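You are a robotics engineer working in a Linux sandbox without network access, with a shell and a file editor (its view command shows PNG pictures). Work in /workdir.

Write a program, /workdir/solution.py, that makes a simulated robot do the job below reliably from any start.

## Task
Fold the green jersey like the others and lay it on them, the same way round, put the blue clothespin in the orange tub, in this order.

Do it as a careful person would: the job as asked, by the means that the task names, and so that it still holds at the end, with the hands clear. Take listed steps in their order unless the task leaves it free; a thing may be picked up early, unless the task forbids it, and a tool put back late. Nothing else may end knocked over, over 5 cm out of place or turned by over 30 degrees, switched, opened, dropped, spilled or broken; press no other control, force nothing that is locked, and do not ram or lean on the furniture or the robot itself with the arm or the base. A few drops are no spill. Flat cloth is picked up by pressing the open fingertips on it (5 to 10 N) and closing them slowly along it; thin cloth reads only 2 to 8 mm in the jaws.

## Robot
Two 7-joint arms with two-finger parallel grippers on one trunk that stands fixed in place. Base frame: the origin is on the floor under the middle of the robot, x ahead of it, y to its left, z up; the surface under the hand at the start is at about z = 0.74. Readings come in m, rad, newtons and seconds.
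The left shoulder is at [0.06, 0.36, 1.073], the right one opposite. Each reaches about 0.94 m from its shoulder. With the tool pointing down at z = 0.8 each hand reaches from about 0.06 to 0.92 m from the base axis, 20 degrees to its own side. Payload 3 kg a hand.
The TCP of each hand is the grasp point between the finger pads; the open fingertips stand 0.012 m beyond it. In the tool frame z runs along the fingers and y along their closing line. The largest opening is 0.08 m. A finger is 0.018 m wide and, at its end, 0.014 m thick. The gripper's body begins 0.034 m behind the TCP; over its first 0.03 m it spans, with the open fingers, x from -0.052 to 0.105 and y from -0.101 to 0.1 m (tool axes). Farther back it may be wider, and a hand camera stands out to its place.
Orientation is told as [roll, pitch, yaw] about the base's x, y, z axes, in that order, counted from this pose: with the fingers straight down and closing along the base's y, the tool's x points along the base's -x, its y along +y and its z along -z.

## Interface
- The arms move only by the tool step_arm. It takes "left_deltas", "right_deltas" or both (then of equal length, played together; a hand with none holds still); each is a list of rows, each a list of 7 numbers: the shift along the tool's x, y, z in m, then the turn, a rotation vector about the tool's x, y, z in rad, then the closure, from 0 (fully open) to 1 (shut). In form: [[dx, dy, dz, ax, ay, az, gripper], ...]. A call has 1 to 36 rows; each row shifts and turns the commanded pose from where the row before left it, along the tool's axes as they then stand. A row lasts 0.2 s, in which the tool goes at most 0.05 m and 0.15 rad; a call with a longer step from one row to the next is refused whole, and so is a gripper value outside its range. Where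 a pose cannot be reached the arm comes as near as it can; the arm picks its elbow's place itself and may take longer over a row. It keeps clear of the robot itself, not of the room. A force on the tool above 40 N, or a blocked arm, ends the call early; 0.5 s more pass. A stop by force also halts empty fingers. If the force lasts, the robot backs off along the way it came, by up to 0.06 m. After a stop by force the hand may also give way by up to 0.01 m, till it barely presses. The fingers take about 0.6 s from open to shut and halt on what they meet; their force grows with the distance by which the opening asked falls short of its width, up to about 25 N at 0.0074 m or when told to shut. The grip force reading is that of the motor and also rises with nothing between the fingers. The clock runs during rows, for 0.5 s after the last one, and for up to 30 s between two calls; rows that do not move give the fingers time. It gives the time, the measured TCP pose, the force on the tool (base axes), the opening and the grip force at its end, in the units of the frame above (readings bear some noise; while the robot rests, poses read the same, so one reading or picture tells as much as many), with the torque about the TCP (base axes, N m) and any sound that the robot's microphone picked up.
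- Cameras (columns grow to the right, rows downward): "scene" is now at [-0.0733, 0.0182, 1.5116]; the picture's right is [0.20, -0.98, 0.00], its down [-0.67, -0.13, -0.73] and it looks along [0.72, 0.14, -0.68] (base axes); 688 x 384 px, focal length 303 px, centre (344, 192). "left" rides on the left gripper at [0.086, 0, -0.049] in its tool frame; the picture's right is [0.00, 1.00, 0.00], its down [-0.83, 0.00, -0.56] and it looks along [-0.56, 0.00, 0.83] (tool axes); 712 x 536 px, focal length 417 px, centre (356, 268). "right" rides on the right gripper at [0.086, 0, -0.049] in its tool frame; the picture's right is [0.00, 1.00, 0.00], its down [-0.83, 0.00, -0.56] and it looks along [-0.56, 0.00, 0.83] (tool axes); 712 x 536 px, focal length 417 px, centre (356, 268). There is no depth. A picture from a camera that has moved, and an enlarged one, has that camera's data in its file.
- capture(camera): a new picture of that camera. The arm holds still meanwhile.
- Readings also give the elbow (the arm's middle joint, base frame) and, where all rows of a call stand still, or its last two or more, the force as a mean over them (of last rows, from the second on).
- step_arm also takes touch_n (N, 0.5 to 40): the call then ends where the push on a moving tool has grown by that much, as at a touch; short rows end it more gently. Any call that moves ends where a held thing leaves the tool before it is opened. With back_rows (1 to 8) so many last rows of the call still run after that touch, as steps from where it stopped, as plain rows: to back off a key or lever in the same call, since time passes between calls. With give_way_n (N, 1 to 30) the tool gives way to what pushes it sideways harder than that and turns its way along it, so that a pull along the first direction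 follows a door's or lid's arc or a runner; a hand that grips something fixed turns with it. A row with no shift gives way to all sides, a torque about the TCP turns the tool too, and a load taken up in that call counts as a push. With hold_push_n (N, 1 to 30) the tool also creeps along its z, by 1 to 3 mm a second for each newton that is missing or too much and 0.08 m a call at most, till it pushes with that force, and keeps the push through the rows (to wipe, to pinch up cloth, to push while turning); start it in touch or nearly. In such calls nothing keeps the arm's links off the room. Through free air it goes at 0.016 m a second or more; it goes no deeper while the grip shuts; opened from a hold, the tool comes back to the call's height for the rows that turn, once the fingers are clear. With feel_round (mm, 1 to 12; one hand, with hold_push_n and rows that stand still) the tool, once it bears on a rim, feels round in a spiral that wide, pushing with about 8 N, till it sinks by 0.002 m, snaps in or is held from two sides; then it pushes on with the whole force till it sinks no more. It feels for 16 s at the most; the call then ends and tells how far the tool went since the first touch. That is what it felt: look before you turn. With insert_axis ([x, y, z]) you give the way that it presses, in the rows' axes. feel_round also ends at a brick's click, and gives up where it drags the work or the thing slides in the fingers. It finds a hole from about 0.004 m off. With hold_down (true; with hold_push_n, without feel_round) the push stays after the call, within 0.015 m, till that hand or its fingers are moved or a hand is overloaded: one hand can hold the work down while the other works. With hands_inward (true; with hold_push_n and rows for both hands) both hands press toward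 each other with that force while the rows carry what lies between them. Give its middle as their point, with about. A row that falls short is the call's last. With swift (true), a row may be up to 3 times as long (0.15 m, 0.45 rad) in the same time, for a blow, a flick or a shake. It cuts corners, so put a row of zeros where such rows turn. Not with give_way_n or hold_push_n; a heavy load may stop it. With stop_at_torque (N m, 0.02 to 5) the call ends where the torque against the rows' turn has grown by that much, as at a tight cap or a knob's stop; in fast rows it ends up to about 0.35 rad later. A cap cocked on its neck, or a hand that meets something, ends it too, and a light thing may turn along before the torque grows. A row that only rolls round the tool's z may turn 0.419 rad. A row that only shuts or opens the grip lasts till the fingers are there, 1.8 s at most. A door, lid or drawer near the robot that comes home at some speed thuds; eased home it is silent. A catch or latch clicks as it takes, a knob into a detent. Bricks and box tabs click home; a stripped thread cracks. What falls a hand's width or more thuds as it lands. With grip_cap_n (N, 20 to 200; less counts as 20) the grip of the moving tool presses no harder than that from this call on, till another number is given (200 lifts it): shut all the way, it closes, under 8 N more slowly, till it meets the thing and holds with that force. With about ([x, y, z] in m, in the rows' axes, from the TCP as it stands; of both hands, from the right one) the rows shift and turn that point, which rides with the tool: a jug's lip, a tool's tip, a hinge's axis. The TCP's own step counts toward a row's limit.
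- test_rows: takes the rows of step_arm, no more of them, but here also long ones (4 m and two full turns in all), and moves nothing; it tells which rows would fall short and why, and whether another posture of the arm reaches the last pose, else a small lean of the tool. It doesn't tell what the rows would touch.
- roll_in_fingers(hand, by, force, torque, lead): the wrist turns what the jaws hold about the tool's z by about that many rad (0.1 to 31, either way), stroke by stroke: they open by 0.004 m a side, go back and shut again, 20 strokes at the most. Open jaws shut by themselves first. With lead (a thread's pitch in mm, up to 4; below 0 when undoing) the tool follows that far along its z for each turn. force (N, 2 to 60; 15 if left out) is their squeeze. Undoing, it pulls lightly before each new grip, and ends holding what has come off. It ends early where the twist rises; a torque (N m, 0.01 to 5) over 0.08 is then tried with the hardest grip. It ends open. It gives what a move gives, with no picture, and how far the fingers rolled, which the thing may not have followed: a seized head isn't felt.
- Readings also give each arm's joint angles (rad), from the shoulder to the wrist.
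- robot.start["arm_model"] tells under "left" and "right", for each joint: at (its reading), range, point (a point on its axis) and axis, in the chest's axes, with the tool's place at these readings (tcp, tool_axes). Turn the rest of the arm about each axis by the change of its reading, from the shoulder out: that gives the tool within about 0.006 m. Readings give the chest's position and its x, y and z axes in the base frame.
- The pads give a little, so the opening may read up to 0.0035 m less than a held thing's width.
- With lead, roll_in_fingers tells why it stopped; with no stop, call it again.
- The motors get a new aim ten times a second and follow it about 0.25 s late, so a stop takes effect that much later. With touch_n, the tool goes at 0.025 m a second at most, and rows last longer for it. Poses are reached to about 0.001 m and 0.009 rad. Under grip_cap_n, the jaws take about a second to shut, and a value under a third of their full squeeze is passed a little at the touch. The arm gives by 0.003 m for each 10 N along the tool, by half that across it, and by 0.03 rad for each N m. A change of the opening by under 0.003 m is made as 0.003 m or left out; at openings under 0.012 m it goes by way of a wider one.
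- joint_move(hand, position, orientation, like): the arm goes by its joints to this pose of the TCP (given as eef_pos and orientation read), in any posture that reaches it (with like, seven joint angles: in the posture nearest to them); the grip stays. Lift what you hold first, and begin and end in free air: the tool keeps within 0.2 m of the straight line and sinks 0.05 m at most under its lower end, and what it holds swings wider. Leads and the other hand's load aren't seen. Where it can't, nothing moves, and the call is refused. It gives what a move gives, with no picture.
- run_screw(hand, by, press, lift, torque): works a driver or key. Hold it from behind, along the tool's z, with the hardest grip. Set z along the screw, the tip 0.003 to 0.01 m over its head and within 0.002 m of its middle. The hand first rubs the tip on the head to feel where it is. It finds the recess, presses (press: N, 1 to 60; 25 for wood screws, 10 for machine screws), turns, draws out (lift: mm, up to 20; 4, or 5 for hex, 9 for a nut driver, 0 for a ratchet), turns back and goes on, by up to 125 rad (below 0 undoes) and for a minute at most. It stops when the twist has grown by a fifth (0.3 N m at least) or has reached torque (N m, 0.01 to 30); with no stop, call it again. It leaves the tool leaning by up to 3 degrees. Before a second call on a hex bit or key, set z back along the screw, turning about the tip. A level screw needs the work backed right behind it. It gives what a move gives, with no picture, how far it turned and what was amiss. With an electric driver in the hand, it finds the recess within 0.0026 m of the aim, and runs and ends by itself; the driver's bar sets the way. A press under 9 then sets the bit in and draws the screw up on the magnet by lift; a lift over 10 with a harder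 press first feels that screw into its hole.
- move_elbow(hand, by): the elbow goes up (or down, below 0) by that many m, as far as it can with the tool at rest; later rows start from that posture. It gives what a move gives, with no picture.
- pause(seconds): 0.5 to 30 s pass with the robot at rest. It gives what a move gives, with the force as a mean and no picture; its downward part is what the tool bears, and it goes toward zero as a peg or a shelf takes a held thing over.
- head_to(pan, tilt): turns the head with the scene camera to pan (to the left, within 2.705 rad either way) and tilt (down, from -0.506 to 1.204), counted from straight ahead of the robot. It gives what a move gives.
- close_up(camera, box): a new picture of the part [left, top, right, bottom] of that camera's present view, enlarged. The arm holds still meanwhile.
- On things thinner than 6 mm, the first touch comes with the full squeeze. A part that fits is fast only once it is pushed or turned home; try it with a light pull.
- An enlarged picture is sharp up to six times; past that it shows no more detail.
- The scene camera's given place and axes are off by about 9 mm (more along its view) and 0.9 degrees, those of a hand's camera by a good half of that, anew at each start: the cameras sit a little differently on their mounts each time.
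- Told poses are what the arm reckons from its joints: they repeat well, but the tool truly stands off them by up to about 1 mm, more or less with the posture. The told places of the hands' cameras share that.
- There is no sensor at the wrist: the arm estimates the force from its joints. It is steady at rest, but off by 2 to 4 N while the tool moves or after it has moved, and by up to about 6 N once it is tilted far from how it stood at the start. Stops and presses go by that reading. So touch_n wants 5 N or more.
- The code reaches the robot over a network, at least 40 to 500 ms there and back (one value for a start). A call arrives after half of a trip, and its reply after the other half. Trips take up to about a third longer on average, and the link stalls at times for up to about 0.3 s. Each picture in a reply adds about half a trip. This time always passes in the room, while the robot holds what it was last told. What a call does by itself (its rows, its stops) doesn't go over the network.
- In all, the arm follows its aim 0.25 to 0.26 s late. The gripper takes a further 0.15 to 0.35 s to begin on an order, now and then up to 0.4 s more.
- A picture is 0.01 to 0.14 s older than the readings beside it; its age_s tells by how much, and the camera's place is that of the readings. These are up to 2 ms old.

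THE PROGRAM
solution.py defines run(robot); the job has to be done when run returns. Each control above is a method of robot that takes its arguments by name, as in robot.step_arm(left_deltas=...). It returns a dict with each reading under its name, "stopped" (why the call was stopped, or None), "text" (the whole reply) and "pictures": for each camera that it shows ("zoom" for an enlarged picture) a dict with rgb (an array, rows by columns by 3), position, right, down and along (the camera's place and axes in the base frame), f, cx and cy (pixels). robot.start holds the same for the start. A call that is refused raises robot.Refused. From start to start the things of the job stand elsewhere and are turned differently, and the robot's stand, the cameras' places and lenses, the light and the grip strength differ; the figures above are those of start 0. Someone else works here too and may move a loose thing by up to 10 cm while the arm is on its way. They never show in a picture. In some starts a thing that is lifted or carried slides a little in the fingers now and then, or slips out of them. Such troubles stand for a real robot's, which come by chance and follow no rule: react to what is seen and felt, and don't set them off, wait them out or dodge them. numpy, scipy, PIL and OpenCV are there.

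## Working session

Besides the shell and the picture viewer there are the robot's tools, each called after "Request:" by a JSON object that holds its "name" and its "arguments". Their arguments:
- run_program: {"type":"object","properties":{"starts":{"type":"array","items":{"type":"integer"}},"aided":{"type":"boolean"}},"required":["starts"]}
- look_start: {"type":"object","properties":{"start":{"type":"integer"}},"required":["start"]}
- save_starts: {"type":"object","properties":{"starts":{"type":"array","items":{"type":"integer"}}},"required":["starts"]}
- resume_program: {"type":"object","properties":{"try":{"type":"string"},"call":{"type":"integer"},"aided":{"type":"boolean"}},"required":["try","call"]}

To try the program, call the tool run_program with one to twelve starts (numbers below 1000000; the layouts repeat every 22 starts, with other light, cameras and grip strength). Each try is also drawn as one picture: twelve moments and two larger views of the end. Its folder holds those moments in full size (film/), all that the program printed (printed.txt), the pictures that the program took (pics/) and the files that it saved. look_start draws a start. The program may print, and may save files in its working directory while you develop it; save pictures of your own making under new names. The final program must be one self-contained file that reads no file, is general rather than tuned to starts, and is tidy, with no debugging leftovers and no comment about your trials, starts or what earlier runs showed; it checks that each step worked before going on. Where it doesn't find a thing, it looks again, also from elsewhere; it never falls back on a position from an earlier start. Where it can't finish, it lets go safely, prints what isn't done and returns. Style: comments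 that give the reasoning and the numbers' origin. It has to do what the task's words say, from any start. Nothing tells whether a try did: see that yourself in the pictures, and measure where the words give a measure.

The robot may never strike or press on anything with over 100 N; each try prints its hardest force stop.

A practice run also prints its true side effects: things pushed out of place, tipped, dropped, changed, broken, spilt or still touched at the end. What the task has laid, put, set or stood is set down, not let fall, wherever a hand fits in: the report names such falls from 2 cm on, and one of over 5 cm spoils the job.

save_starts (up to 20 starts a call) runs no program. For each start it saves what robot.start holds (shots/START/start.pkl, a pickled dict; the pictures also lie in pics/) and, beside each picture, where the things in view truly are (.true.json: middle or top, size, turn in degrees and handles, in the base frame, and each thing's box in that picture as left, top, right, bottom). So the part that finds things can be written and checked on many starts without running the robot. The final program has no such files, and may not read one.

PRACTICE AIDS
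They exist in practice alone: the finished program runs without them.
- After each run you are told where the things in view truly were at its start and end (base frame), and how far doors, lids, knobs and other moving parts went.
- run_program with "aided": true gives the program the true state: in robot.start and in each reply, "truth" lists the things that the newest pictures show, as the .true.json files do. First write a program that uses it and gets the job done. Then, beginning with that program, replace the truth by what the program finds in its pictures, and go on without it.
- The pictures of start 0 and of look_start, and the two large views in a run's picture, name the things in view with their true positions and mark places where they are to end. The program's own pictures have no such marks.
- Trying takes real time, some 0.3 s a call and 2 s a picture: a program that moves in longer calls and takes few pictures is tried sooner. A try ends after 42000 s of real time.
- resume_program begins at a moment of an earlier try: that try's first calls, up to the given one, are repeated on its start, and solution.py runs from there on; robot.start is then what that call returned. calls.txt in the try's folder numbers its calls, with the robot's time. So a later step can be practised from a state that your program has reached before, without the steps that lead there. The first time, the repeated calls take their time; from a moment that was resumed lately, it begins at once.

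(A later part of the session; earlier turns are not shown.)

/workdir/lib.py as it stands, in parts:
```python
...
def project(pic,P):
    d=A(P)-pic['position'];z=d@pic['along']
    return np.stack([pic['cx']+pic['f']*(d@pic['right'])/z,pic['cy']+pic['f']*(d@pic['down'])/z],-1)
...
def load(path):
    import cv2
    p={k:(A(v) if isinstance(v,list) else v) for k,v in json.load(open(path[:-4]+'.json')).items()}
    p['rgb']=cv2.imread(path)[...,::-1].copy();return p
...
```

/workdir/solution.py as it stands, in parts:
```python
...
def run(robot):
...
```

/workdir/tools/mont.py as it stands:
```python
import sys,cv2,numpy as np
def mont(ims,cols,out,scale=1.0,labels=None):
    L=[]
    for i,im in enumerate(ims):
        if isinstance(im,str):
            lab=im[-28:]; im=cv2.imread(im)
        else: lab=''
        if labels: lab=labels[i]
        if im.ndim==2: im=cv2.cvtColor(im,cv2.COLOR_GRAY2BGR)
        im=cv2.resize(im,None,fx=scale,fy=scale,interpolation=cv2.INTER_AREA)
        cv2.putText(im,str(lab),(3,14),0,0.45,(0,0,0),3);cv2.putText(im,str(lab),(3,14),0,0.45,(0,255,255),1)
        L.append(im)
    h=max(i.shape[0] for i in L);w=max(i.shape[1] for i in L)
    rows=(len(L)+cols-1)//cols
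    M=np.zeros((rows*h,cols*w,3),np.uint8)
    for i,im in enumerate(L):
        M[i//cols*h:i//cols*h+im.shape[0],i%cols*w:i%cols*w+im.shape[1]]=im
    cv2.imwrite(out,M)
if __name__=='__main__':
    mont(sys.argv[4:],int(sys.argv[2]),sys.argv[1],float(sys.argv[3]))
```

Request:
{"name": "run_program", "arguments": {"starts": [4,11,17,19,0,26,33,39,41,22,1,48], "aided": true}}

```text
start 4: the program ran to its end; ended at 102 s after 54 calls; force stops 1, the hardest at 40 N; side effects: none; picture: runs/005_start4/film.png
truly, at the start (base frame, m): green soccer jersey middle [0.737, -0.036, 0.766], its own corners (two of the hem, then the upper outer ends) [[0.693, -0.076, 0.746], [0.702, -0.024, 0.742], [0.757, -0.064, 0.741], [0.686, 0.101, 0.747]], the middle of its top edge [0.761, 0.014, 0.742], 20% lying open; blue clothespin middle [0.843, 0.287, 0.748], turned -110.0 degrees; pin tub top [0.668, 0.29, 0.744], turned -75.0 degrees; orange tub middle [0.668, 0.29, 0.76], turned -75.0 degrees; yellow clothespin middle [0.69, 0.296, 0.752], turned -79.0 degrees; folded red soccer jersey middle [0.761, -0.366, 0.771], turned -84.0 degrees; folded blue soccer jersey middle [0.775, -0.369, 0.75], turned -87.0 degrees
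truly, at the end (base frame, m): green soccer jersey middle [0.654, -0.033, 0.754], its own corners (two of the hem, then the upper outer ends) [[0.82, -0.135, 0.742], [0.682, -0.121, 0.742], [0.584, -0.194, 0.742], [0.674, 0.203, 0.747]], the middle of its top edge [0.63, -0.002, 0.763], 40% lying open; blue clothespin middle [0.843, 0.287, 0.748], turned -110.0 degrees; pin tub top [0.633, 0.287, 0.744], turned -81.0 degrees; yellow clothespin middle [0.658, 0.291, 0.752], turned -85.0 degrees; orange tub middle [0.633, 0.287, 0.76], turned -81.0 degrees; folded red soccer jersey middle [0.761, -0.366, 0.771], turned -84.0 degrees; folded blue soccer jersey middle [0.775, -0.369, 0.75], turned -87.0 degrees

start 11: the program ran to its end; ended at 182 s after 68 calls; force stops 0; side effects: none; picture: runs/005_start11/film.png
truly, at the start (base frame, m): green soccer jersey middle [0.737, -0.036, 0.766], its own corners (two of the hem, then the upper outer ends) [[0.693, -0.076, 0.746], [0.702, -0.024, 0.742], [0.757, -0.064, 0.741], [0.686, 0.101, 0.747]], the middle of its top edge [0.761, 0.014, 0.742], 20% lying open; blue clothespin middle [0.819, 0.251, 0.748], turned -72.0 degrees; pin tub top [0.677, 0.35, 0.744], turned -62.0 degrees; orange tub middle [0.677, 0.35, 0.76], turned -62.0 degrees; yellow clothespin middle [0.697, 0.361, 0.752], turned -66.0 degrees
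truly, at the end (base frame, m): green soccer jersey middle [0.678, -0.031, 0.755], its own corners (two of the hem, then the upper outer ends) [[0.744, 0.15, 0.743], [0.853, 0.053, 0.745], [0.663, -0.177, 0.741], [0.754, 0.007, 0.77]], the middle of its top edge [0.512, -0.102, 0.754], 46% lying open; blue clothespin middle [0.819, 0.251, 0.748], turned -72.0 degrees; folded red soccer jersey middle [0.84, -0.361, 0.771], turned -106.0 degrees; folded blue soccer jersey middle [0.847, -0.373, 0.75], turned -109.0 degrees

start 17: the program ran to its end; ended at 125 s after 57 calls; force stops 0; side effects: none; picture: runs/005_start17/film.png
truly, at the start (base frame, m): green soccer jersey middle [0.737, -0.036, 0.766], its own corners (two of the hem, then the upper outer ends) [[0.693, -0.076, 0.746], [0.702, -0.024, 0.742], [0.757, -0.064, 0.741], [0.686, 0.101, 0.747]], the middle of its top edge [0.761, 0.014, 0.742], 20% lying open; blue clothespin middle [0.729, 0.319, 0.748], turned -85.0 degrees; pin tub top [0.607, 0.344, 0.744], turned -116.0 degrees; orange tub middle [0.607, 0.344, 0.76], turned -116.0 degrees; yellow clothespin middle [0.627, 0.334, 0.752], turned -120.0 degrees
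truly, at the end (base frame, m): green soccer jersey middle [0.662, -0.017, 0.753], its own corners (two of the hem, then the upper outer ends) [[0.814, 0.095, 0.749], [0.822, -0.189, 0.742], [0.601, -0.153, 0.768], [0.621, 0.141, 0.748]], the middle of its top edge [0.519, 0.003, 0.746], 50% lying open; blue clothespin middle [0.729, 0.319, 0.748], turned -85.0 degrees; pin tub top [0.607, 0.344, 0.744], turned -116.0 degrees; folded red soccer jersey middle [0.757, -0.335, 0.771], turned -118.0 degrees; yellow clothespin middle [0.627, 0.334, 0.752], turned -120.0 degrees; folded blue soccer jersey middle [0.762, -0.341, 0.75], turned -121.0 degrees; orange tub middle [0.607, 0.344, 0.76], turned -116.0 degrees

start 19: the program ran to its end; ended at 92 s after 32 calls; force stops 0; side effects: none; picture: runs/005_start19/film.png
truly, at the start (base frame, m): green soccer jersey middle [0.737, -0.036, 0.766], its own corners (two of the hem, then the upper outer ends) [[0.693, -0.076, 0.746], [0.702, -0.024, 0.742], [0.757, -0.064, 0.741], [0.686, 0.101, 0.747]], the middle of its top edge [0.761, 0.014, 0.742], 20% lying open; blue clothespin middle [0.73, 0.297, 0.748], turned -71.0 degrees; pin tub top [0.608, 0.3, 0.744], turned -112.0 degrees; orange tub middle [0.608, 0.3, 0.76], turned -112.0 degrees; yellow clothespin middle [0.629, 0.291, 0.752], turned -116.0 degrees; folded red soccer jersey middle [0.758, -0.392, 0.771], turned -69.0 degrees
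truly, at the end (base frame, m): green soccer jersey middle [0.643, -0.019, 0.748], its own corners (two of the hem, then the upper outer ends) [[0.863, 0.021, 0.763], [0.845, -0.183, 0.746], [0.57, -0.244, 0.748], [0.568, 0.25, 0.754]], the middle of its top edge [0.628, -0.005, 0.746], 60% lying open; blue clothespin middle [0.73, 0.297, 0.748], turned -71.0 degrees; pin tub top [0.608, 0.3, 0.744], turned -112.0 degrees; yellow clothespin middle [0.629, 0.291, 0.752], turned -116.0 degrees; orange tub middle [0.608, 0.3, 0.76], turned -112.0 degrees; folded red soccer jersey middle [0.752, -0.402, 0.771], turned -73.0 degrees; folded blue soccer jersey middle [0.771, -0.393, 0.75], turned -73.0 degrees

start 0: the program ran to its end; ended at 74 s after 32 calls; force stops 1, the hardest at 40 N; side effects: clothespin yellow was pushed out of place; picture: runs/005_start0/film.png
truly, at the start (base frame, m): green soccer jersey middle [0.737, 0.064, 0.766], its own corners (two of the hem, then the upper outer ends) [[0.693, 0.024, 0.746], [0.702, 0.076, 0.742], [0.757, 0.036, 0.741], [0.686, 0.201, 0.747]], the middle of its top edge [0.761, 0.114, 0.742], 20% lying open; blue clothespin middle [0.827, 0.355, 0.748], turned -49.0 degrees; pin tub top [0.6, 0.336, 0.744], turned -81.0 degrees; orange tub middle [0.6, 0.336, 0.76], turned -81.0 degrees; yellow clothespin middle [0.623, 0.339, 0.752], turned -85.0 degrees; folded red soccer jersey middle [0.786, -0.261, 0.771], turned -69.0 degrees; folded blue soccer jersey middle [0.799, -0.26, 0.75], turned -72.0 degrees
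truly, at the end (base frame, m): green soccer jersey middle [0.632, 0.053, 0.749], its own corners (two of the hem, then the upper outer ends) [[0.824, 0.071, 0.75], [0.821, -0.124, 0.752], [0.529, -0.18, 0.749], [0.573, 0.307, 0.773]], the middle of its top edge [0.628, 0.071, 0.762], 59% lying open; blue clothespin middle [0.827, 0.355, 0.748], turned -49.0 degrees; pin tub top [0.574, 0.325, 0.744], turned -91.0 degrees; folded red soccer jersey middle [0.789, -0.242, 0.771], turned -69.0 degrees; orange tub middle [0.574, 0.325, 0.76], turned -91.0 degrees; yellow clothespin middle [0.554, 0.334, 0.752], turned -114.0 degrees; folded blue soccer jersey middle [0.801, -0.243, 0.75], turned -71.0 degrees

start 26: the program ran to its end; ended at 137 s after 52 calls; force stops 0; side effects: none; picture: runs/005_start26/film.png
truly, at the start (base frame, m): green soccer jersey middle [0.737, -0.036, 0.766], its own corners (two of the hem, then the upper outer ends) [[0.693, -0.076, 0.746], [0.702, -0.024, 0.742], [0.757, -0.064, 0.741], [0.686, 0.101, 0.747]], the middle of its top edge [0.761, 0.014, 0.742], 20% lying open; blue clothespin middle [0.843, 0.287, 0.748], turned -110.0 degrees; pin tub top [0.668, 0.29, 0.744], turned -75.0 degrees; folded red soccer jersey middle [0.761, -0.366, 0.771], turned -84.0 degrees; orange tub middle [0.668, 0.29, 0.76], turned -75.0 degrees; folded blue soccer jersey middle [0.775, -0.369, 0.75], turned -87.0 degrees; yellow clothespin middle [0.69, 0.296, 0.752], turned -79.0 degrees
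truly, at the end (base frame, m): green soccer jersey middle [0.627, -0.08, 0.749], its own corners (two of the hem, then the upper outer ends) [[0.797, 0.102, 0.742], [0.797, -0.079, 0.756], [0.51, -0.262, 0.744], [0.569, -0.15, 0.764]], the middle of its top edge [0.622, -0.005, 0.745], 44% lying open; blue clothespin middle [0.843, 0.287, 0.748], turned -110.0 degrees; pin tub top [0.668, 0.29, 0.744], turned -75.0 degrees; orange tub middle [0.668, 0.29, 0.76], turned -75.0 degrees; yellow clothespin middle [0.69, 0.296, 0.752], turned -79.0 degrees; folded red soccer jersey middle [0.761, -0.366, 0.771], turned -84.0 degrees; folded blue soccer jersey middle [0.775, -0.369, 0.75], turned -87.0 degrees

start 33: the program ran to its end; ended at 161 s after 52 calls; force stops 0; side effects: none; picture: runs/005_start33/film.png
truly, at the start (base frame, m): green soccer jersey middle [0.737, -0.036, 0.766], its own corners (two of the hem, then the upper outer ends) [[0.693, -0.076, 0.746], [0.702, -0.024, 0.742], [0.757, -0.064, 0.741], [0.686, 0.101, 0.747]], the middle of its top edge [0.761, 0.014, 0.742], 20% lying open; blue clothespin middle [0.819, 0.251, 0.748], turned -72.0 degrees; pin tub top [0.677, 0.35, 0.744], turned -62.0 degrees; folded red soccer jersey middle [0.84, -0.361, 0.771], turned -106.0 degrees; orange tub middle [0.677, 0.35, 0.76], turned -62.0 degrees; folded blue soccer jersey middle [0.847, -0.373, 0.75], turned -109.0 degrees; yellow clothespin middle [0.697, 0.361, 0.752], turned -66.0 degrees
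truly, at the end (base frame, m): green soccer jersey middle [0.623, -0.064, 0.752], its own corners (two of the hem, then the upper outer ends) [[0.807, 0.102, 0.742], [0.8, -0.079, 0.758], [0.531, -0.136, 0.778], [0.487, -0.116, 0.778]], the middle of its top edge [0.63, -0.001, 0.746], 42% lying open; blue clothespin middle [0.819, 0.251, 0.748], turned -72.0 degrees; pin tub top [0.677, 0.35, 0.744], turned -62.0 degrees; orange tub middle [0.677, 0.35, 0.76], turned -62.0 degrees; yellow clothespin middle [0.697, 0.361, 0.752], turned -66.0 degrees; folded red soccer jersey middle [0.84, -0.363, 0.771], turned -106.0 degrees; folded blue soccer jersey middle [0.847, -0.374, 0.75], turned -109.0 degrees

start 39: the program ran to its end; ended at 164 s after 67 calls; force stops 0; side effects: none; picture: runs/005_start39/film.png
truly, at the start (base frame, m): green soccer jersey middle [0.737, -0.036, 0.766], its own corners (two of the hem, then the upper outer ends) [[0.693, -0.076, 0.746], [0.702, -0.024, 0.742], [0.757, -0.064, 0.741], [0.686, 0.101, 0.747]], the middle of its top edge [0.761, 0.014, 0.742], 20% lying open; blue clothespin middle [0.729, 0.319, 0.748], turned -85.0 degrees; pin tub top [0.607, 0.344, 0.744], turned -116.0 degrees; orange tub middle [0.607, 0.344, 0.76], turned -116.0 degrees; yellow clothespin middle [0.627, 0.334, 0.752], turned -120.0 degrees; folded red soccer jersey middle [0.758, -0.332, 0.771], turned -118.0 degrees; folded blue soccer jersey middle [0.763, -0.338, 0.75], turned -121.0 degrees
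truly, at the end (base frame, m): green soccer jersey middle [0.643, -0.014, 0.755], its own corners (two of the hem, then the upper outer ends) [[0.765, -0.182, 0.76], [0.758, 0.075, 0.779], [0.608, 0.072, 0.758], [0.656, -0.184, 0.743]], the middle of its top edge [0.599, 0.022, 0.742], 36% lying open; blue clothespin middle [0.729, 0.319, 0.748], turned -85.0 degrees; pin tub top [0.607, 0.344, 0.744], turned -116.0 degrees; folded red soccer jersey middle [0.758, -0.332, 0.771], turned -118.0 degrees; yellow clothespin middle [0.627, 0.334, 0.752], turned -120.0 degrees; folded blue soccer jersey middle [0.763, -0.338, 0.75], turned -121.0 degrees; orange tub middle [0.607, 0.344, 0.76], turned -116.0 degrees

start 41: the program ran to its end; ended at 163 s after 61 calls; force stops 0; side effects: none; picture: runs/005_start41/film.png
truly, at the start (base frame, m): green soccer jersey middle [0.737, -0.036, 0.766], its own corners (two of the hem, then the upper outer ends) [[0.693, -0.076, 0.746], [0.702, -0.024, 0.742], [0.757, -0.064, 0.741], [0.686, 0.101, 0.747]], the middle of its top edge [0.761, 0.014, 0.742], 20% lying open; blue clothespin middle [0.73, 0.297, 0.748], turned -71.0 degrees; pin tub top [0.608, 0.3, 0.744], turned -112.0 degrees; orange tub middle [0.608, 0.3, 0.76], turned -112.0 degrees; yellow clothespin middle [0.629, 0.291, 0.752], turned -116.0 degrees
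truly, at the end (base frame, m): green soccer jersey middle [0.644, 0.03, 0.752], its own corners (two of the hem, then the upper outer ends) [[0.7, 0.135, 0.765], [0.698, -0.042, 0.763], [0.561, -0.139, 0.753], [0.628, 0.198, 0.748]], the middle of its top edge [0.665, -0.007, 0.742], 42% lying open; blue clothespin middle [0.703, 0.317, 0.748], turned -117.0 degrees; pin tub top [0.608, 0.3, 0.744], turned -112.0 degrees; yellow clothespin middle [0.629, 0.291, 0.752], turned -116.0 degrees; orange tub middle [0.608, 0.3, 0.76], turned -112.0 degrees; folded red soccer jersey middle [0.758, -0.392, 0.771], turned -69.0 degrees; folded blue soccer jersey middle [0.771, -0.391, 0.75], turned -72.0 degrees

start 22: the program ran to its end; ended at 158 s after 67 calls; force stops 4, the hardest at 41 N; side effects: soccer shirt on the floor; clothespin yellow was pushed out of place; picture: runs/005_start22/film.png
truly, at the start (base frame, m): green soccer jersey middle [0.737, 0.064, 0.766], its own corners (two of the hem, then the upper outer ends) [[0.693, 0.024, 0.746], [0.702, 0.076, 0.742], [0.757, 0.036, 0.741], [0.686, 0.201, 0.747]], the middle of its top edge [0.761, 0.114, 0.742], 20% lying open; blue clothespin middle [0.827, 0.355, 0.748], turned -49.0 degrees; pin tub top [0.6, 0.336, 0.744], turned -81.0 degrees; orange tub middle [0.6, 0.336, 0.76], turned -81.0 degrees; folded red soccer jersey middle [0.786, -0.261, 0.771], turned -69.0 degrees; yellow clothespin middle [0.623, 0.339, 0.752], turned -85.0 degrees; folded blue soccer jersey middle [0.799, -0.26, 0.75], turned -72.0 degrees
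truly, at the end (base frame, m): green soccer jersey middle [0.505, -0.03, 0.023], its own corners (two of the hem, then the upper outer ends) [[0.478, 0.068, 0.054], [0.52, -0.185, 0.04], [0.498, -0.232, 0.008], [0.518, 0.183, 0.004]], the middle of its top edge [0.496, -0.028, 0.003], 25% lying open; blue clothespin middle [0.827, 0.355, 0.748], turned -49.0 degrees; pin tub top [0.587, 0.333, 0.744], turned -84.0 degrees; folded red soccer jersey middle [0.784, -0.252, 0.771], turned -67.0 degrees; orange tub middle [0.587, 0.333, 0.76], turned -84.0 degrees; yellow clothespin middle [0.553, 0.33, 0.752], turned -83.0 degrees; folded blue soccer jersey middle [0.798, -0.249, 0.75], turned -71.0 degrees

start 1: the program ran to its end; ended at 53 s after 21 calls; force stops 1, the hardest at 40 N; side effects: clothespin yellow was pushed out of place; soccer shirt is still touched; picture: runs/005_start1/film.png
truly, at the start (base frame, m): green soccer jersey middle [0.737, 0.064, 0.766], its own corners (two of the hem, then the upper outer ends) [[0.693, 0.024, 0.746], [0.702, 0.076, 0.742], [0.757, 0.036, 0.741], [0.686, 0.201, 0.747]], the middle of its top edge [0.761, 0.114, 0.742], 20% lying open; blue clothespin middle [0.79, 0.365, 0.748], turned -59.0 degrees; pin tub top [0.652, 0.37, 0.744], turned -77.0 degrees; orange tub middle [0.652, 0.37, 0.76], turned -77.0 degrees; yellow clothespin middle [0.674, 0.375, 0.752], turned -81.0 degrees; folded red soccer jersey middle [0.697, -0.253, 0.771], turned -92.0 degrees
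truly, at the end (base frame, m): green soccer jersey middle [0.727, 0.272, 0.93], its own corners (two of the hem, then the upper outer ends) [[0.796, 0.286, 0.841], [0.614, 0.153, 0.743], [0.836, 0.276, 0.741], [0.718, 0.327, 1.189]], the middle of its top edge [0.711, 0.343, 0.974], 13% lying open; blue clothespin middle [0.79, 0.365, 0.748], turned -59.0 degrees; pin tub top [0.643, 0.373, 0.744], turned -75.0 degrees; folded red soccer jersey middle [0.688, -0.254, 0.771], turned -92.0 degrees

start 48: the program ran to its end; ended at 179 s after 68 calls; force stops 0; side effects: pin tub was pushed out of place; picture: runs/005_start48/film.png
truly, at the start (base frame, m): green soccer jersey middle [0.737, -0.036, 0.766], its own corners (two of the hem, then the upper outer ends) [[0.693, -0.076, 0.746], [0.702, -0.024, 0.742], [0.757, -0.064, 0.741], [0.686, 0.101, 0.747]], the middle of its top edge [0.761, 0.014, 0.742], 20% lying open; blue clothespin middle [0.843, 0.287, 0.748], turned -110.0 degrees; pin tub top [0.668, 0.29, 0.744], turned -75.0 degrees; orange tub middle [0.668, 0.29, 0.76], turned -75.0 degrees; yellow clothespin middle [0.69, 0.296, 0.752], turned -79.0 degrees; folded red soccer jersey middle [0.761, -0.366, 0.771], turned -84.0 degrees
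truly, at the end (base frame, m): green soccer jersey middle [0.65, 0.086, 0.75], its own corners (two of the hem, then the upper outer ends) [[0.869, 0.108, 0.742], [0.72, -0.1, 0.742], [0.591, -0.093, 0.754], [0.666, 0.229, 0.741]], the middle of its top edge [0.634, 0.125, 0.746], 54% lying open; blue clothespin middle [0.843, 0.287, 0.748], turned -110.0 degrees; pin tub top [0.659, 0.356, 0.744], turned -75.0 degrees; yellow clothespin middle [0.684, 0.359, 0.752], turned -79.0 degrees; orange tub middle [0.659, 0.356, 0.76], turned -75.0 degrees
```

```bash
cd /workdir; for d in runs/005*; do echo $d $(head -1 $d/log.txt) $(tail -1 $d/log.txt | cut -c1-40) $(grep -c '#' $d/log.txt); done
```

```text
runs/005_start0 variant 5 1798483281.3693883 end 1798485247.747636 32
runs/005_start1 variant 11 1798483283.757307 J {'own_corners': [[0.789, 0.296, 0.8 21
runs/005_start11 variant 2 1798483229.2741604 end 1798487032.4586585 68
runs/005_start17 variant 3 1798483226.5117345 end 1798486116.9210055 57
runs/005_start19 variant 4 1798483229.386564 end 1798485539.41356 32
runs/005_start22 variant 10 1798483282.1089911 end 1798486729.024612 67
runs/005_start26 variant 6 1798483229.146216 end 1798486681.083909 52
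runs/005_start33 variant 7 1798483284.5969486 end 1798486942.9335668 52
runs/005_start39 variant 8 1798483284.8951857 end 1798487105.399624 67
runs/005_start4 variant 1 1798483228.442145 end 1798485697.6260765 54
runs/005_start41 variant 9 1798483281.99615 end 1798486658.9538226 61
runs/005_start48 variant 12 1798483226.496439 end 1798487044.6585262 68
```

```bash
cd /workdir; cat > tools/seq.py <<'E'
"""seq.py out cols kinds run... : top-down (rectified) hand views / zoom views in order"""
import sys,glob,os;sys.path.insert(0,'/workdir');sys.path.insert(0,'/workdir/tools')
from lib import *
from mont import mont
import cv2
def top(pic,x0=0.42,x1=1.02,yc=0,w=0.66,res=0.002,z=0.745):
    xs=np.arange(x1,x0,-res);ys=np.arange(yc+w/2,yc-w/2,-res)
    P=np.stack([*np.meshgrid(xs,ys,indexing='ij'),np.full((len(xs),len(ys)),z)],-1)
    uv=project(pic,P).astype(np.float32)
    return cv2.remap(pic['rgb'][...,::-1].copy(),uv[...,0],uv[...,1],cv2.INTER_LINEAR)
if __name__=='__main__':
    ims=[];labs=[]
    for r in sys.argv[4:]:
        for f in sorted(glob.glob(f'/workdir/runs/{r}/pics/*.png')):
            k=os.path.basename(f)[4:-4];n=int(os.path.basename(f)[:3])
            if n==0: continue
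            p=load(f)
            if k=='right' and 't' in sys.argv[3] and p['along'][2]<-0.7:
                ims.append(top(p,yc=p['position'][1]+0.286));labs.append(f'{r} {n}')
            if k=='zoom' and 'z' in sys.argv[3]:
                im=p['rgb'][...,::-1];h,w=im.shape[:2];im=im[:,w//2-211:w//2+211];ims.append(cv2.resize(im,(330,300),interpolation=cv2.INTER_AREA));labs.append(f'{r} {n}')
    mont(ims,int(sys.argv[2]),sys.argv[1],1,labs)
E
python3 tools/seq.py view/a.png 6 t 005_start4 005_start11 005_start17 005_start48 005_start19 005_start0 005_start26 005_start33
```

```text
(no output)
```

View /workdir/view/a.png

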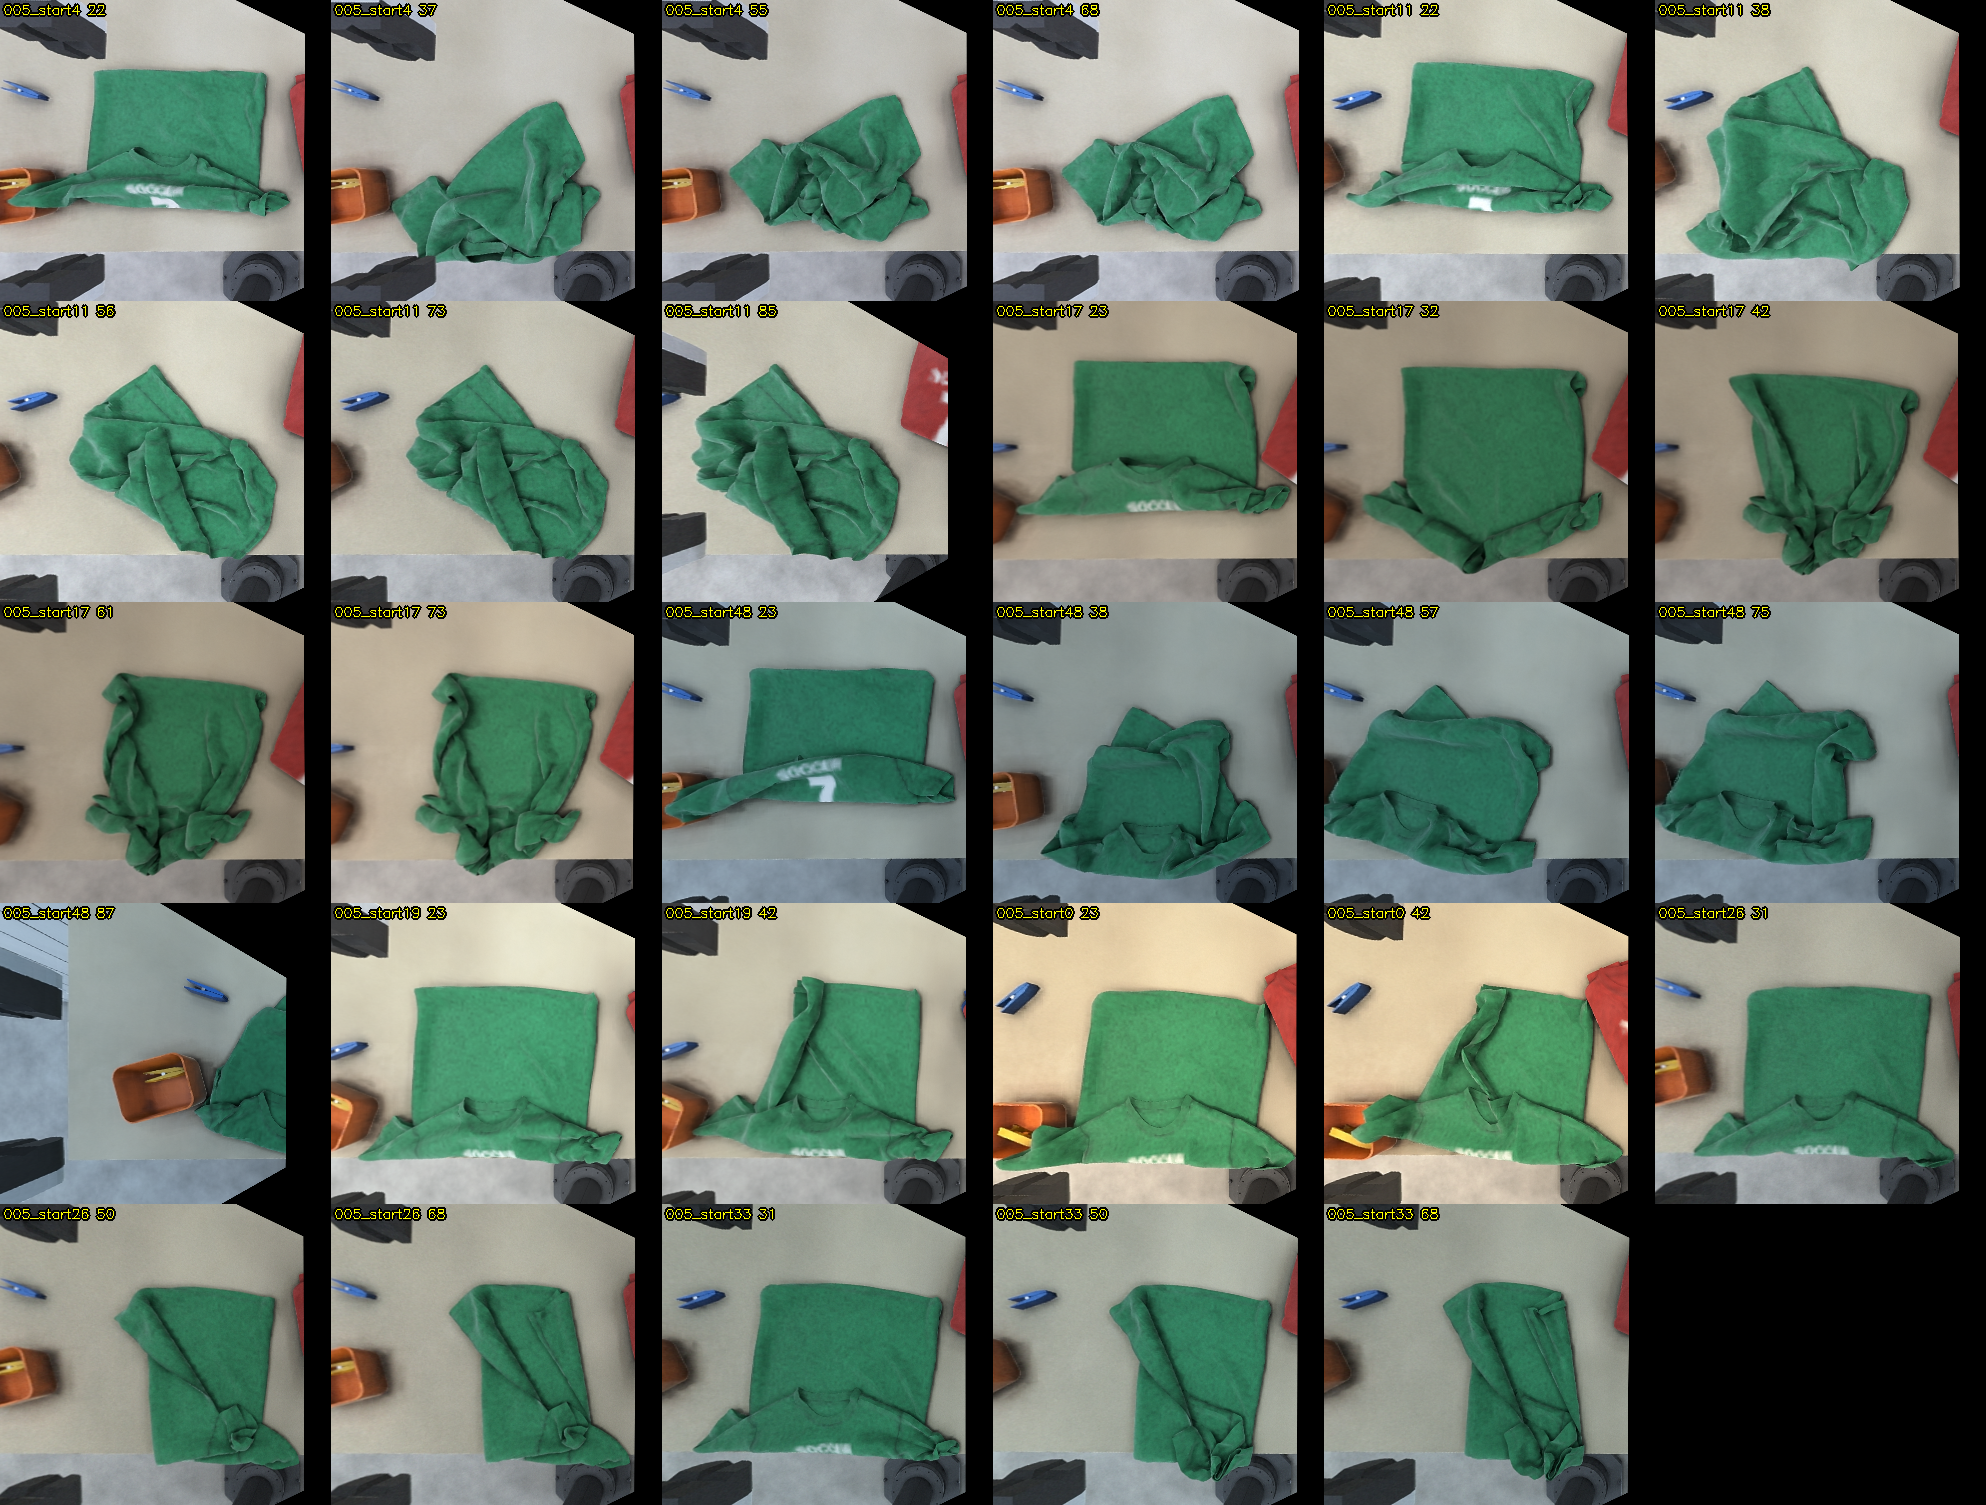

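```bash
cd /workdir; python3 tools/seq.py view/a.png 6 t 005_start39 005_start41 005_start22; python3 - <<'E'
import sys,glob;sys.path.insert(0,'/workdir/tools')
from mont import *
ims=[];labs=[]
for r,sel in (('39',[1,2,3,4]),('41',[4,5]),('22',[4,5]),('26',[1,2,3,4]),('33',[2,3]),('4',[4,5]),('48',[4,5])):
    F=sorted(glob.glob(f'/workdir/runs/005_start{r}/pics/*zoom.png'))
    for i in sel:
        im=cv2.imread(F[i]);ims.append(cv2.resize(im[:,133:555],(330,300),interpolation=cv2.INTER_AREA));labs.append(r+' '+F[i][-12:-9])
mont(ims,6,'/workdir/view/b.png',1,labs)
a=cv2.imread('/workdir/view/a.png');b=cv2.imread('/workdir/view/b.png');cv2.imwrite('/workdir/view/a.png',np.vstack([a,b]))
E
sed -n 1,60p runs/005_start19/log.txt | grep '#' | cut -c1-210
```

```text
#1 head_to real 3 t 1.3
#2 step_arm real 11 t 5.4 | r n16 [0.66, -0.3002, 1.1194] F[-0.4, 0.1, 1.4] gap 0.08 None []
#3 step_arm real 315 t 16.1 | l n20 [0.6943, 0.0793, 0.7545] F[-2.0, 0.5, 7.1] gap 0.0045 None []
#4 step_arm real 156 t 20.1 | l n16 [0.6577, 0.039, 1.4777] F[0.8, -0.2, -0.6] gap 0.0043 None []
#5 close_up real 9 t 20.1
#6 capture real 13 t 20.1
#7 step_arm real 54 t 22.7 | r n6 [0.7399, -0.0736, 1.0489] F[0.3, 0.8, 0.7] gap 0.06 None []
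#8 capture real 7 t 22.7
#9 step_arm real 649 t 35.4 | r n8 [0.7383, 0.0345, 1.0212] F[-0.2, 0.8, 1.1] gap 0.0029 None []
#10 step_arm real 110 t 38.0 | l n9 [0.7204, 0.2299, 1.1999] F[-0.2, -0.1, -0.2] gap 0.0043 | r n9 [0.7197, -0.2294, 1.2003] F[0.2, 0.7, -0.4] gap 0.0029 None []
#11 close_up real 10 t 38.0
#12 step_arm real 160 t 42.5 | l n17 [0.5247, 0.234, 0.7758] F[0.9, 0.2, 1.4] gap 0.0043 | r n17 [0.5248, -0.2289, 0.7747] F[-0.3, -0.5, 0.9] gap 0.0029 None []
#13 close_up real 11 t 42.5
#14 step_arm real 276 t 50.6 | l n7 [0.5246, 0.2331, 0.8357] F[0.0, 2.8, 1.3] gap 0.0403 | r n7 [0.5253, -0.2297, 0.835] F[-0.7, -1.0, 0.5] gap 0.0398 None []
#15 step_arm real 9 t 52.7 | l n7 [0.7001, 0.1997, 1.0494] F[-1.2, 0.4, 0.9] gap 0.0795 | r n7 [0.7009, -0.1986, 1.0498] F[-1.6, -0.4, 0.5] gap 0.08 None []
#16 capture real 2 t 52.7
#17 capture real 3 t 52.7
#18 close_up real 2 t 52.7
#19 step_arm real 263 t 64.9 | l n23 [0.8184, 0.1221, 0.7564] F[-1.1, -0.5, 8.9] gap 0.0043 None []
#20 step_arm real 79 t 67.7 | l n10 [0.8135, 0.0101, 0.7696] F[0.4, 1.4, 1.1] gap 0.0042 None []
#21 close_up real 9 t 67.7
#22 step_arm real 65 t 70.5 | l n7 [0.8132, 0.0092, 0.8295] F[-1.0, 0.4, 0.4] gap 0.0402 None []
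#23 step_arm real 6 t 72.7 | l n7 [0.6791, 0.2988, 0.9204] F[-0.5, -0.3, 0.3] gap 0.0402 None []
#24 step_arm real 46 t 79.4 | r n23 [0.8179, -0.2305, 0.7545] F[-2.0, -1.3, 5.6] gap 0.0 None []
#25 step_arm real 9 t 82.2 | r n10 [0.8247, -0.1138, 0.7728] F[-1.0, -1.5, 0.2] gap 0.0 None []
#26 close_up real 2 t 82.2
#27 step_arm real 8 t 85.4 | r n7 [0.8245, -0.1142, 0.8328] F[-0.5, -1.0, -1.0] gap 0.04 None []
#28 step_arm real 6 t 87.5 | r n6 [0.6795, -0.2993, 0.9203] F[0.2, -0.3, 1.7] gap 0.04 None []
#29 step_arm real 9 t 91.1 | l n14 [0.7003, 0.2011, 1.0504] F[-1.0, 2.6, -0.6] gap 0.08 | r n14 [0.7006, -0.2002, 1.0502] F[-1.9, -1.1, 0.8] gap 0.08 None []
#30 capture real 2 t 91.1
#31 capture real 2 t 91.1
#32 close_up real 2 t 91.1
```

View /workdir/view/a.png

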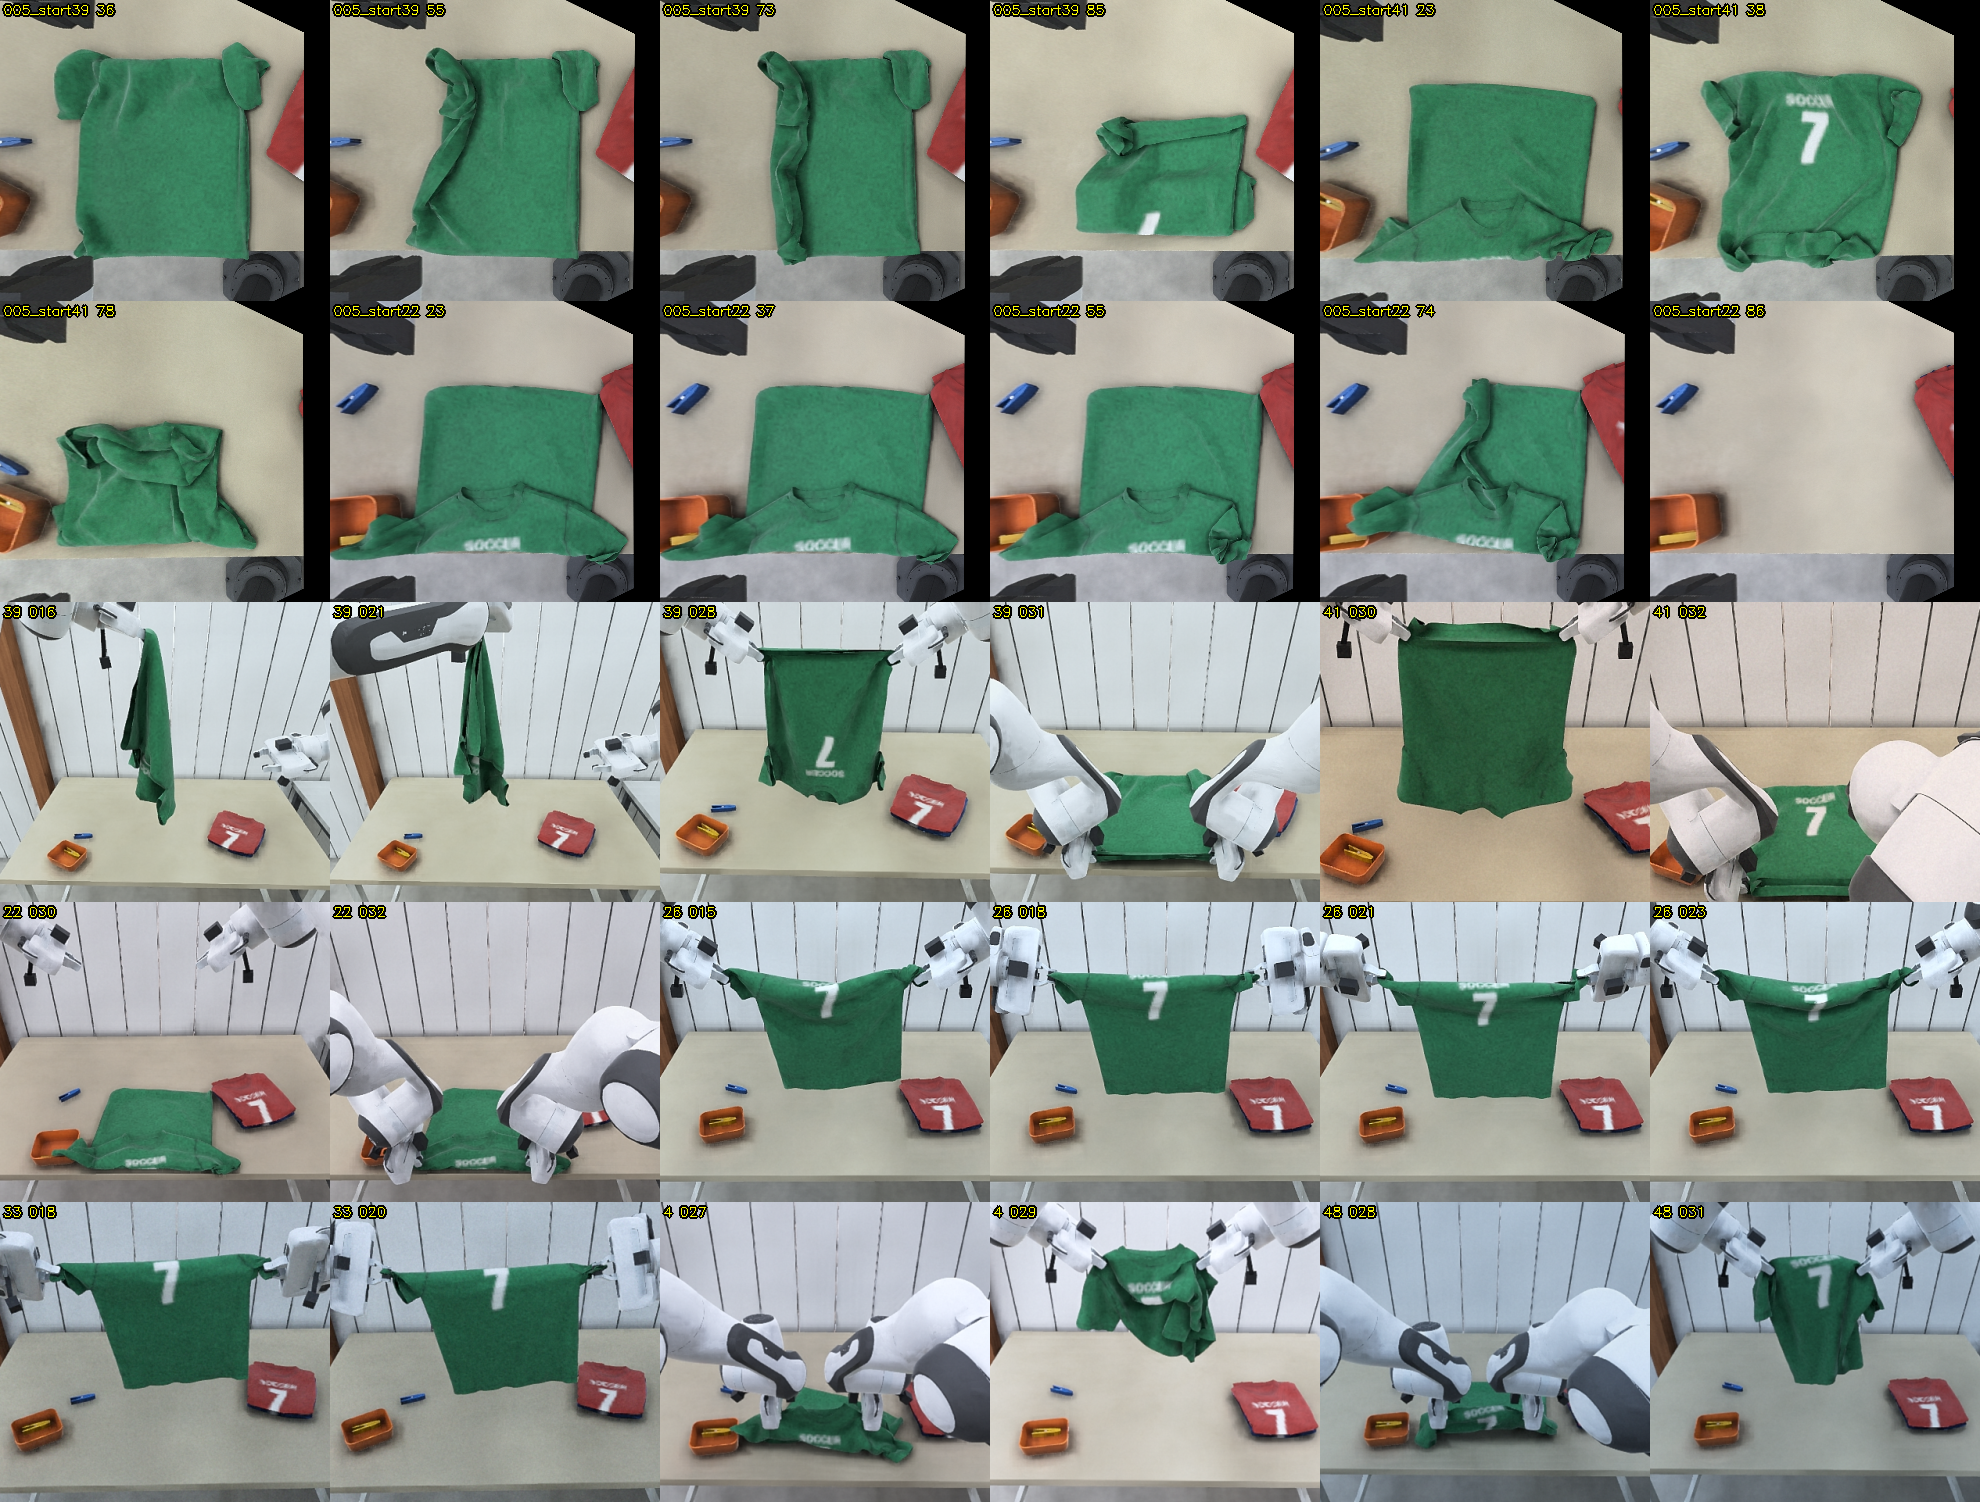

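```bash
cd /workdir; cat > /tmp/v.py <<'E'
import sys,glob;sys.path.insert(0,'/workdir');sys.path.insert(0,'/workdir/tools')
from seq import *
def grid(im,x1,y1,res):
    for x in np.arange(0.45,1.01,0.05):
        r=int((x1-x)/res);cv2.line(im,(0,r),(im.shape[1],r),(90,90,90),1);cv2.putText(im,f'{x:.2f}',(0,r-2),0,0.4,(0,0,255),1)
    for y in np.arange(-0.3,0.31,0.05):
        c=int((y1-y)/res);cv2.line(im,(c,0),(c,im.shape[0]),(90,90,90),1);cv2.putText(im,f'{y:.2f}',(c+1,10),0,0.4,(0,0,255),1)
    return im
ims=[grid(top(load('/workdir/runs/005_start41/pics/038_right.png'),res=0.001),1.02,0.33,0.001),grid(top(load('/workdir/runs/005_start19/pics/023_right.png'),res=0.001),1.02,0.33,0.001)]
def front(f,x,z1):
    pic=load(f);res=0.001;zs=np.arange(z1,z1-0.6,-res);ys=np.arange(0.33,-0.33,-res)
    Z,Y=np.meshgrid(zs,ys,indexing='ij');uv=project(pic,np.stack([Y*0+x,Y,Z],-1)).astype(np.float32)
    return grid(cv2.remap(pic['rgb'][...,::-1].copy(),uv[...,0],uv[...,1],cv2.INTER_LINEAR),1.02,0.33,0.001)
ims+=[front('/workdir/runs/005_start41/pics/030_zoom.png',0.72,1.32),front('/workdir/runs/004_start4/pics/022_zoom.png',0.65,1.40)]
mont(ims,2,'/workdir/view/a.png',1)
E
python3 /tmp/v.py; grep -A1 -E '^#(16|17|28|29|30|31) ' runs/005_start41/log.txt | grep J | cut -c1-200 | uniq;  grep -A1 -E '^#(17) ' runs/005_start19/log.txt | grep J | cut -c1-200
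```

```text
   J {'own_corners': [[0.845, 0.136, 0.742], [0.816, -0.21, 0.742], [0.559, -0.233, 0.751], [0.516, 0.254, 0.754]], 'neck': [0.621, -0.011, 0.746], 'top_z': 0.786, 'lies_open': 0.7}
   J {'own_corners': [[0.496, 0.137, 0.747], [0.562, -0.076, 0.756], [0.825, -0.165, 0.76], [0.86, 0.202, 0.759]], 'neck': [0.832, -0.002, 0.742], 'top_z': 0.777, 'lies_open': 0.72}
   J {'own_corners': [[0.841, 0.143, 0.742], [0.838, -0.199, 0.746], [0.566, -0.243, 0.748], [0.521, 0.26, 0.753]], 'neck': [0.624, -0.004, 0.746], 'top_z': 0.773, 'lies_open': 0.7}
```

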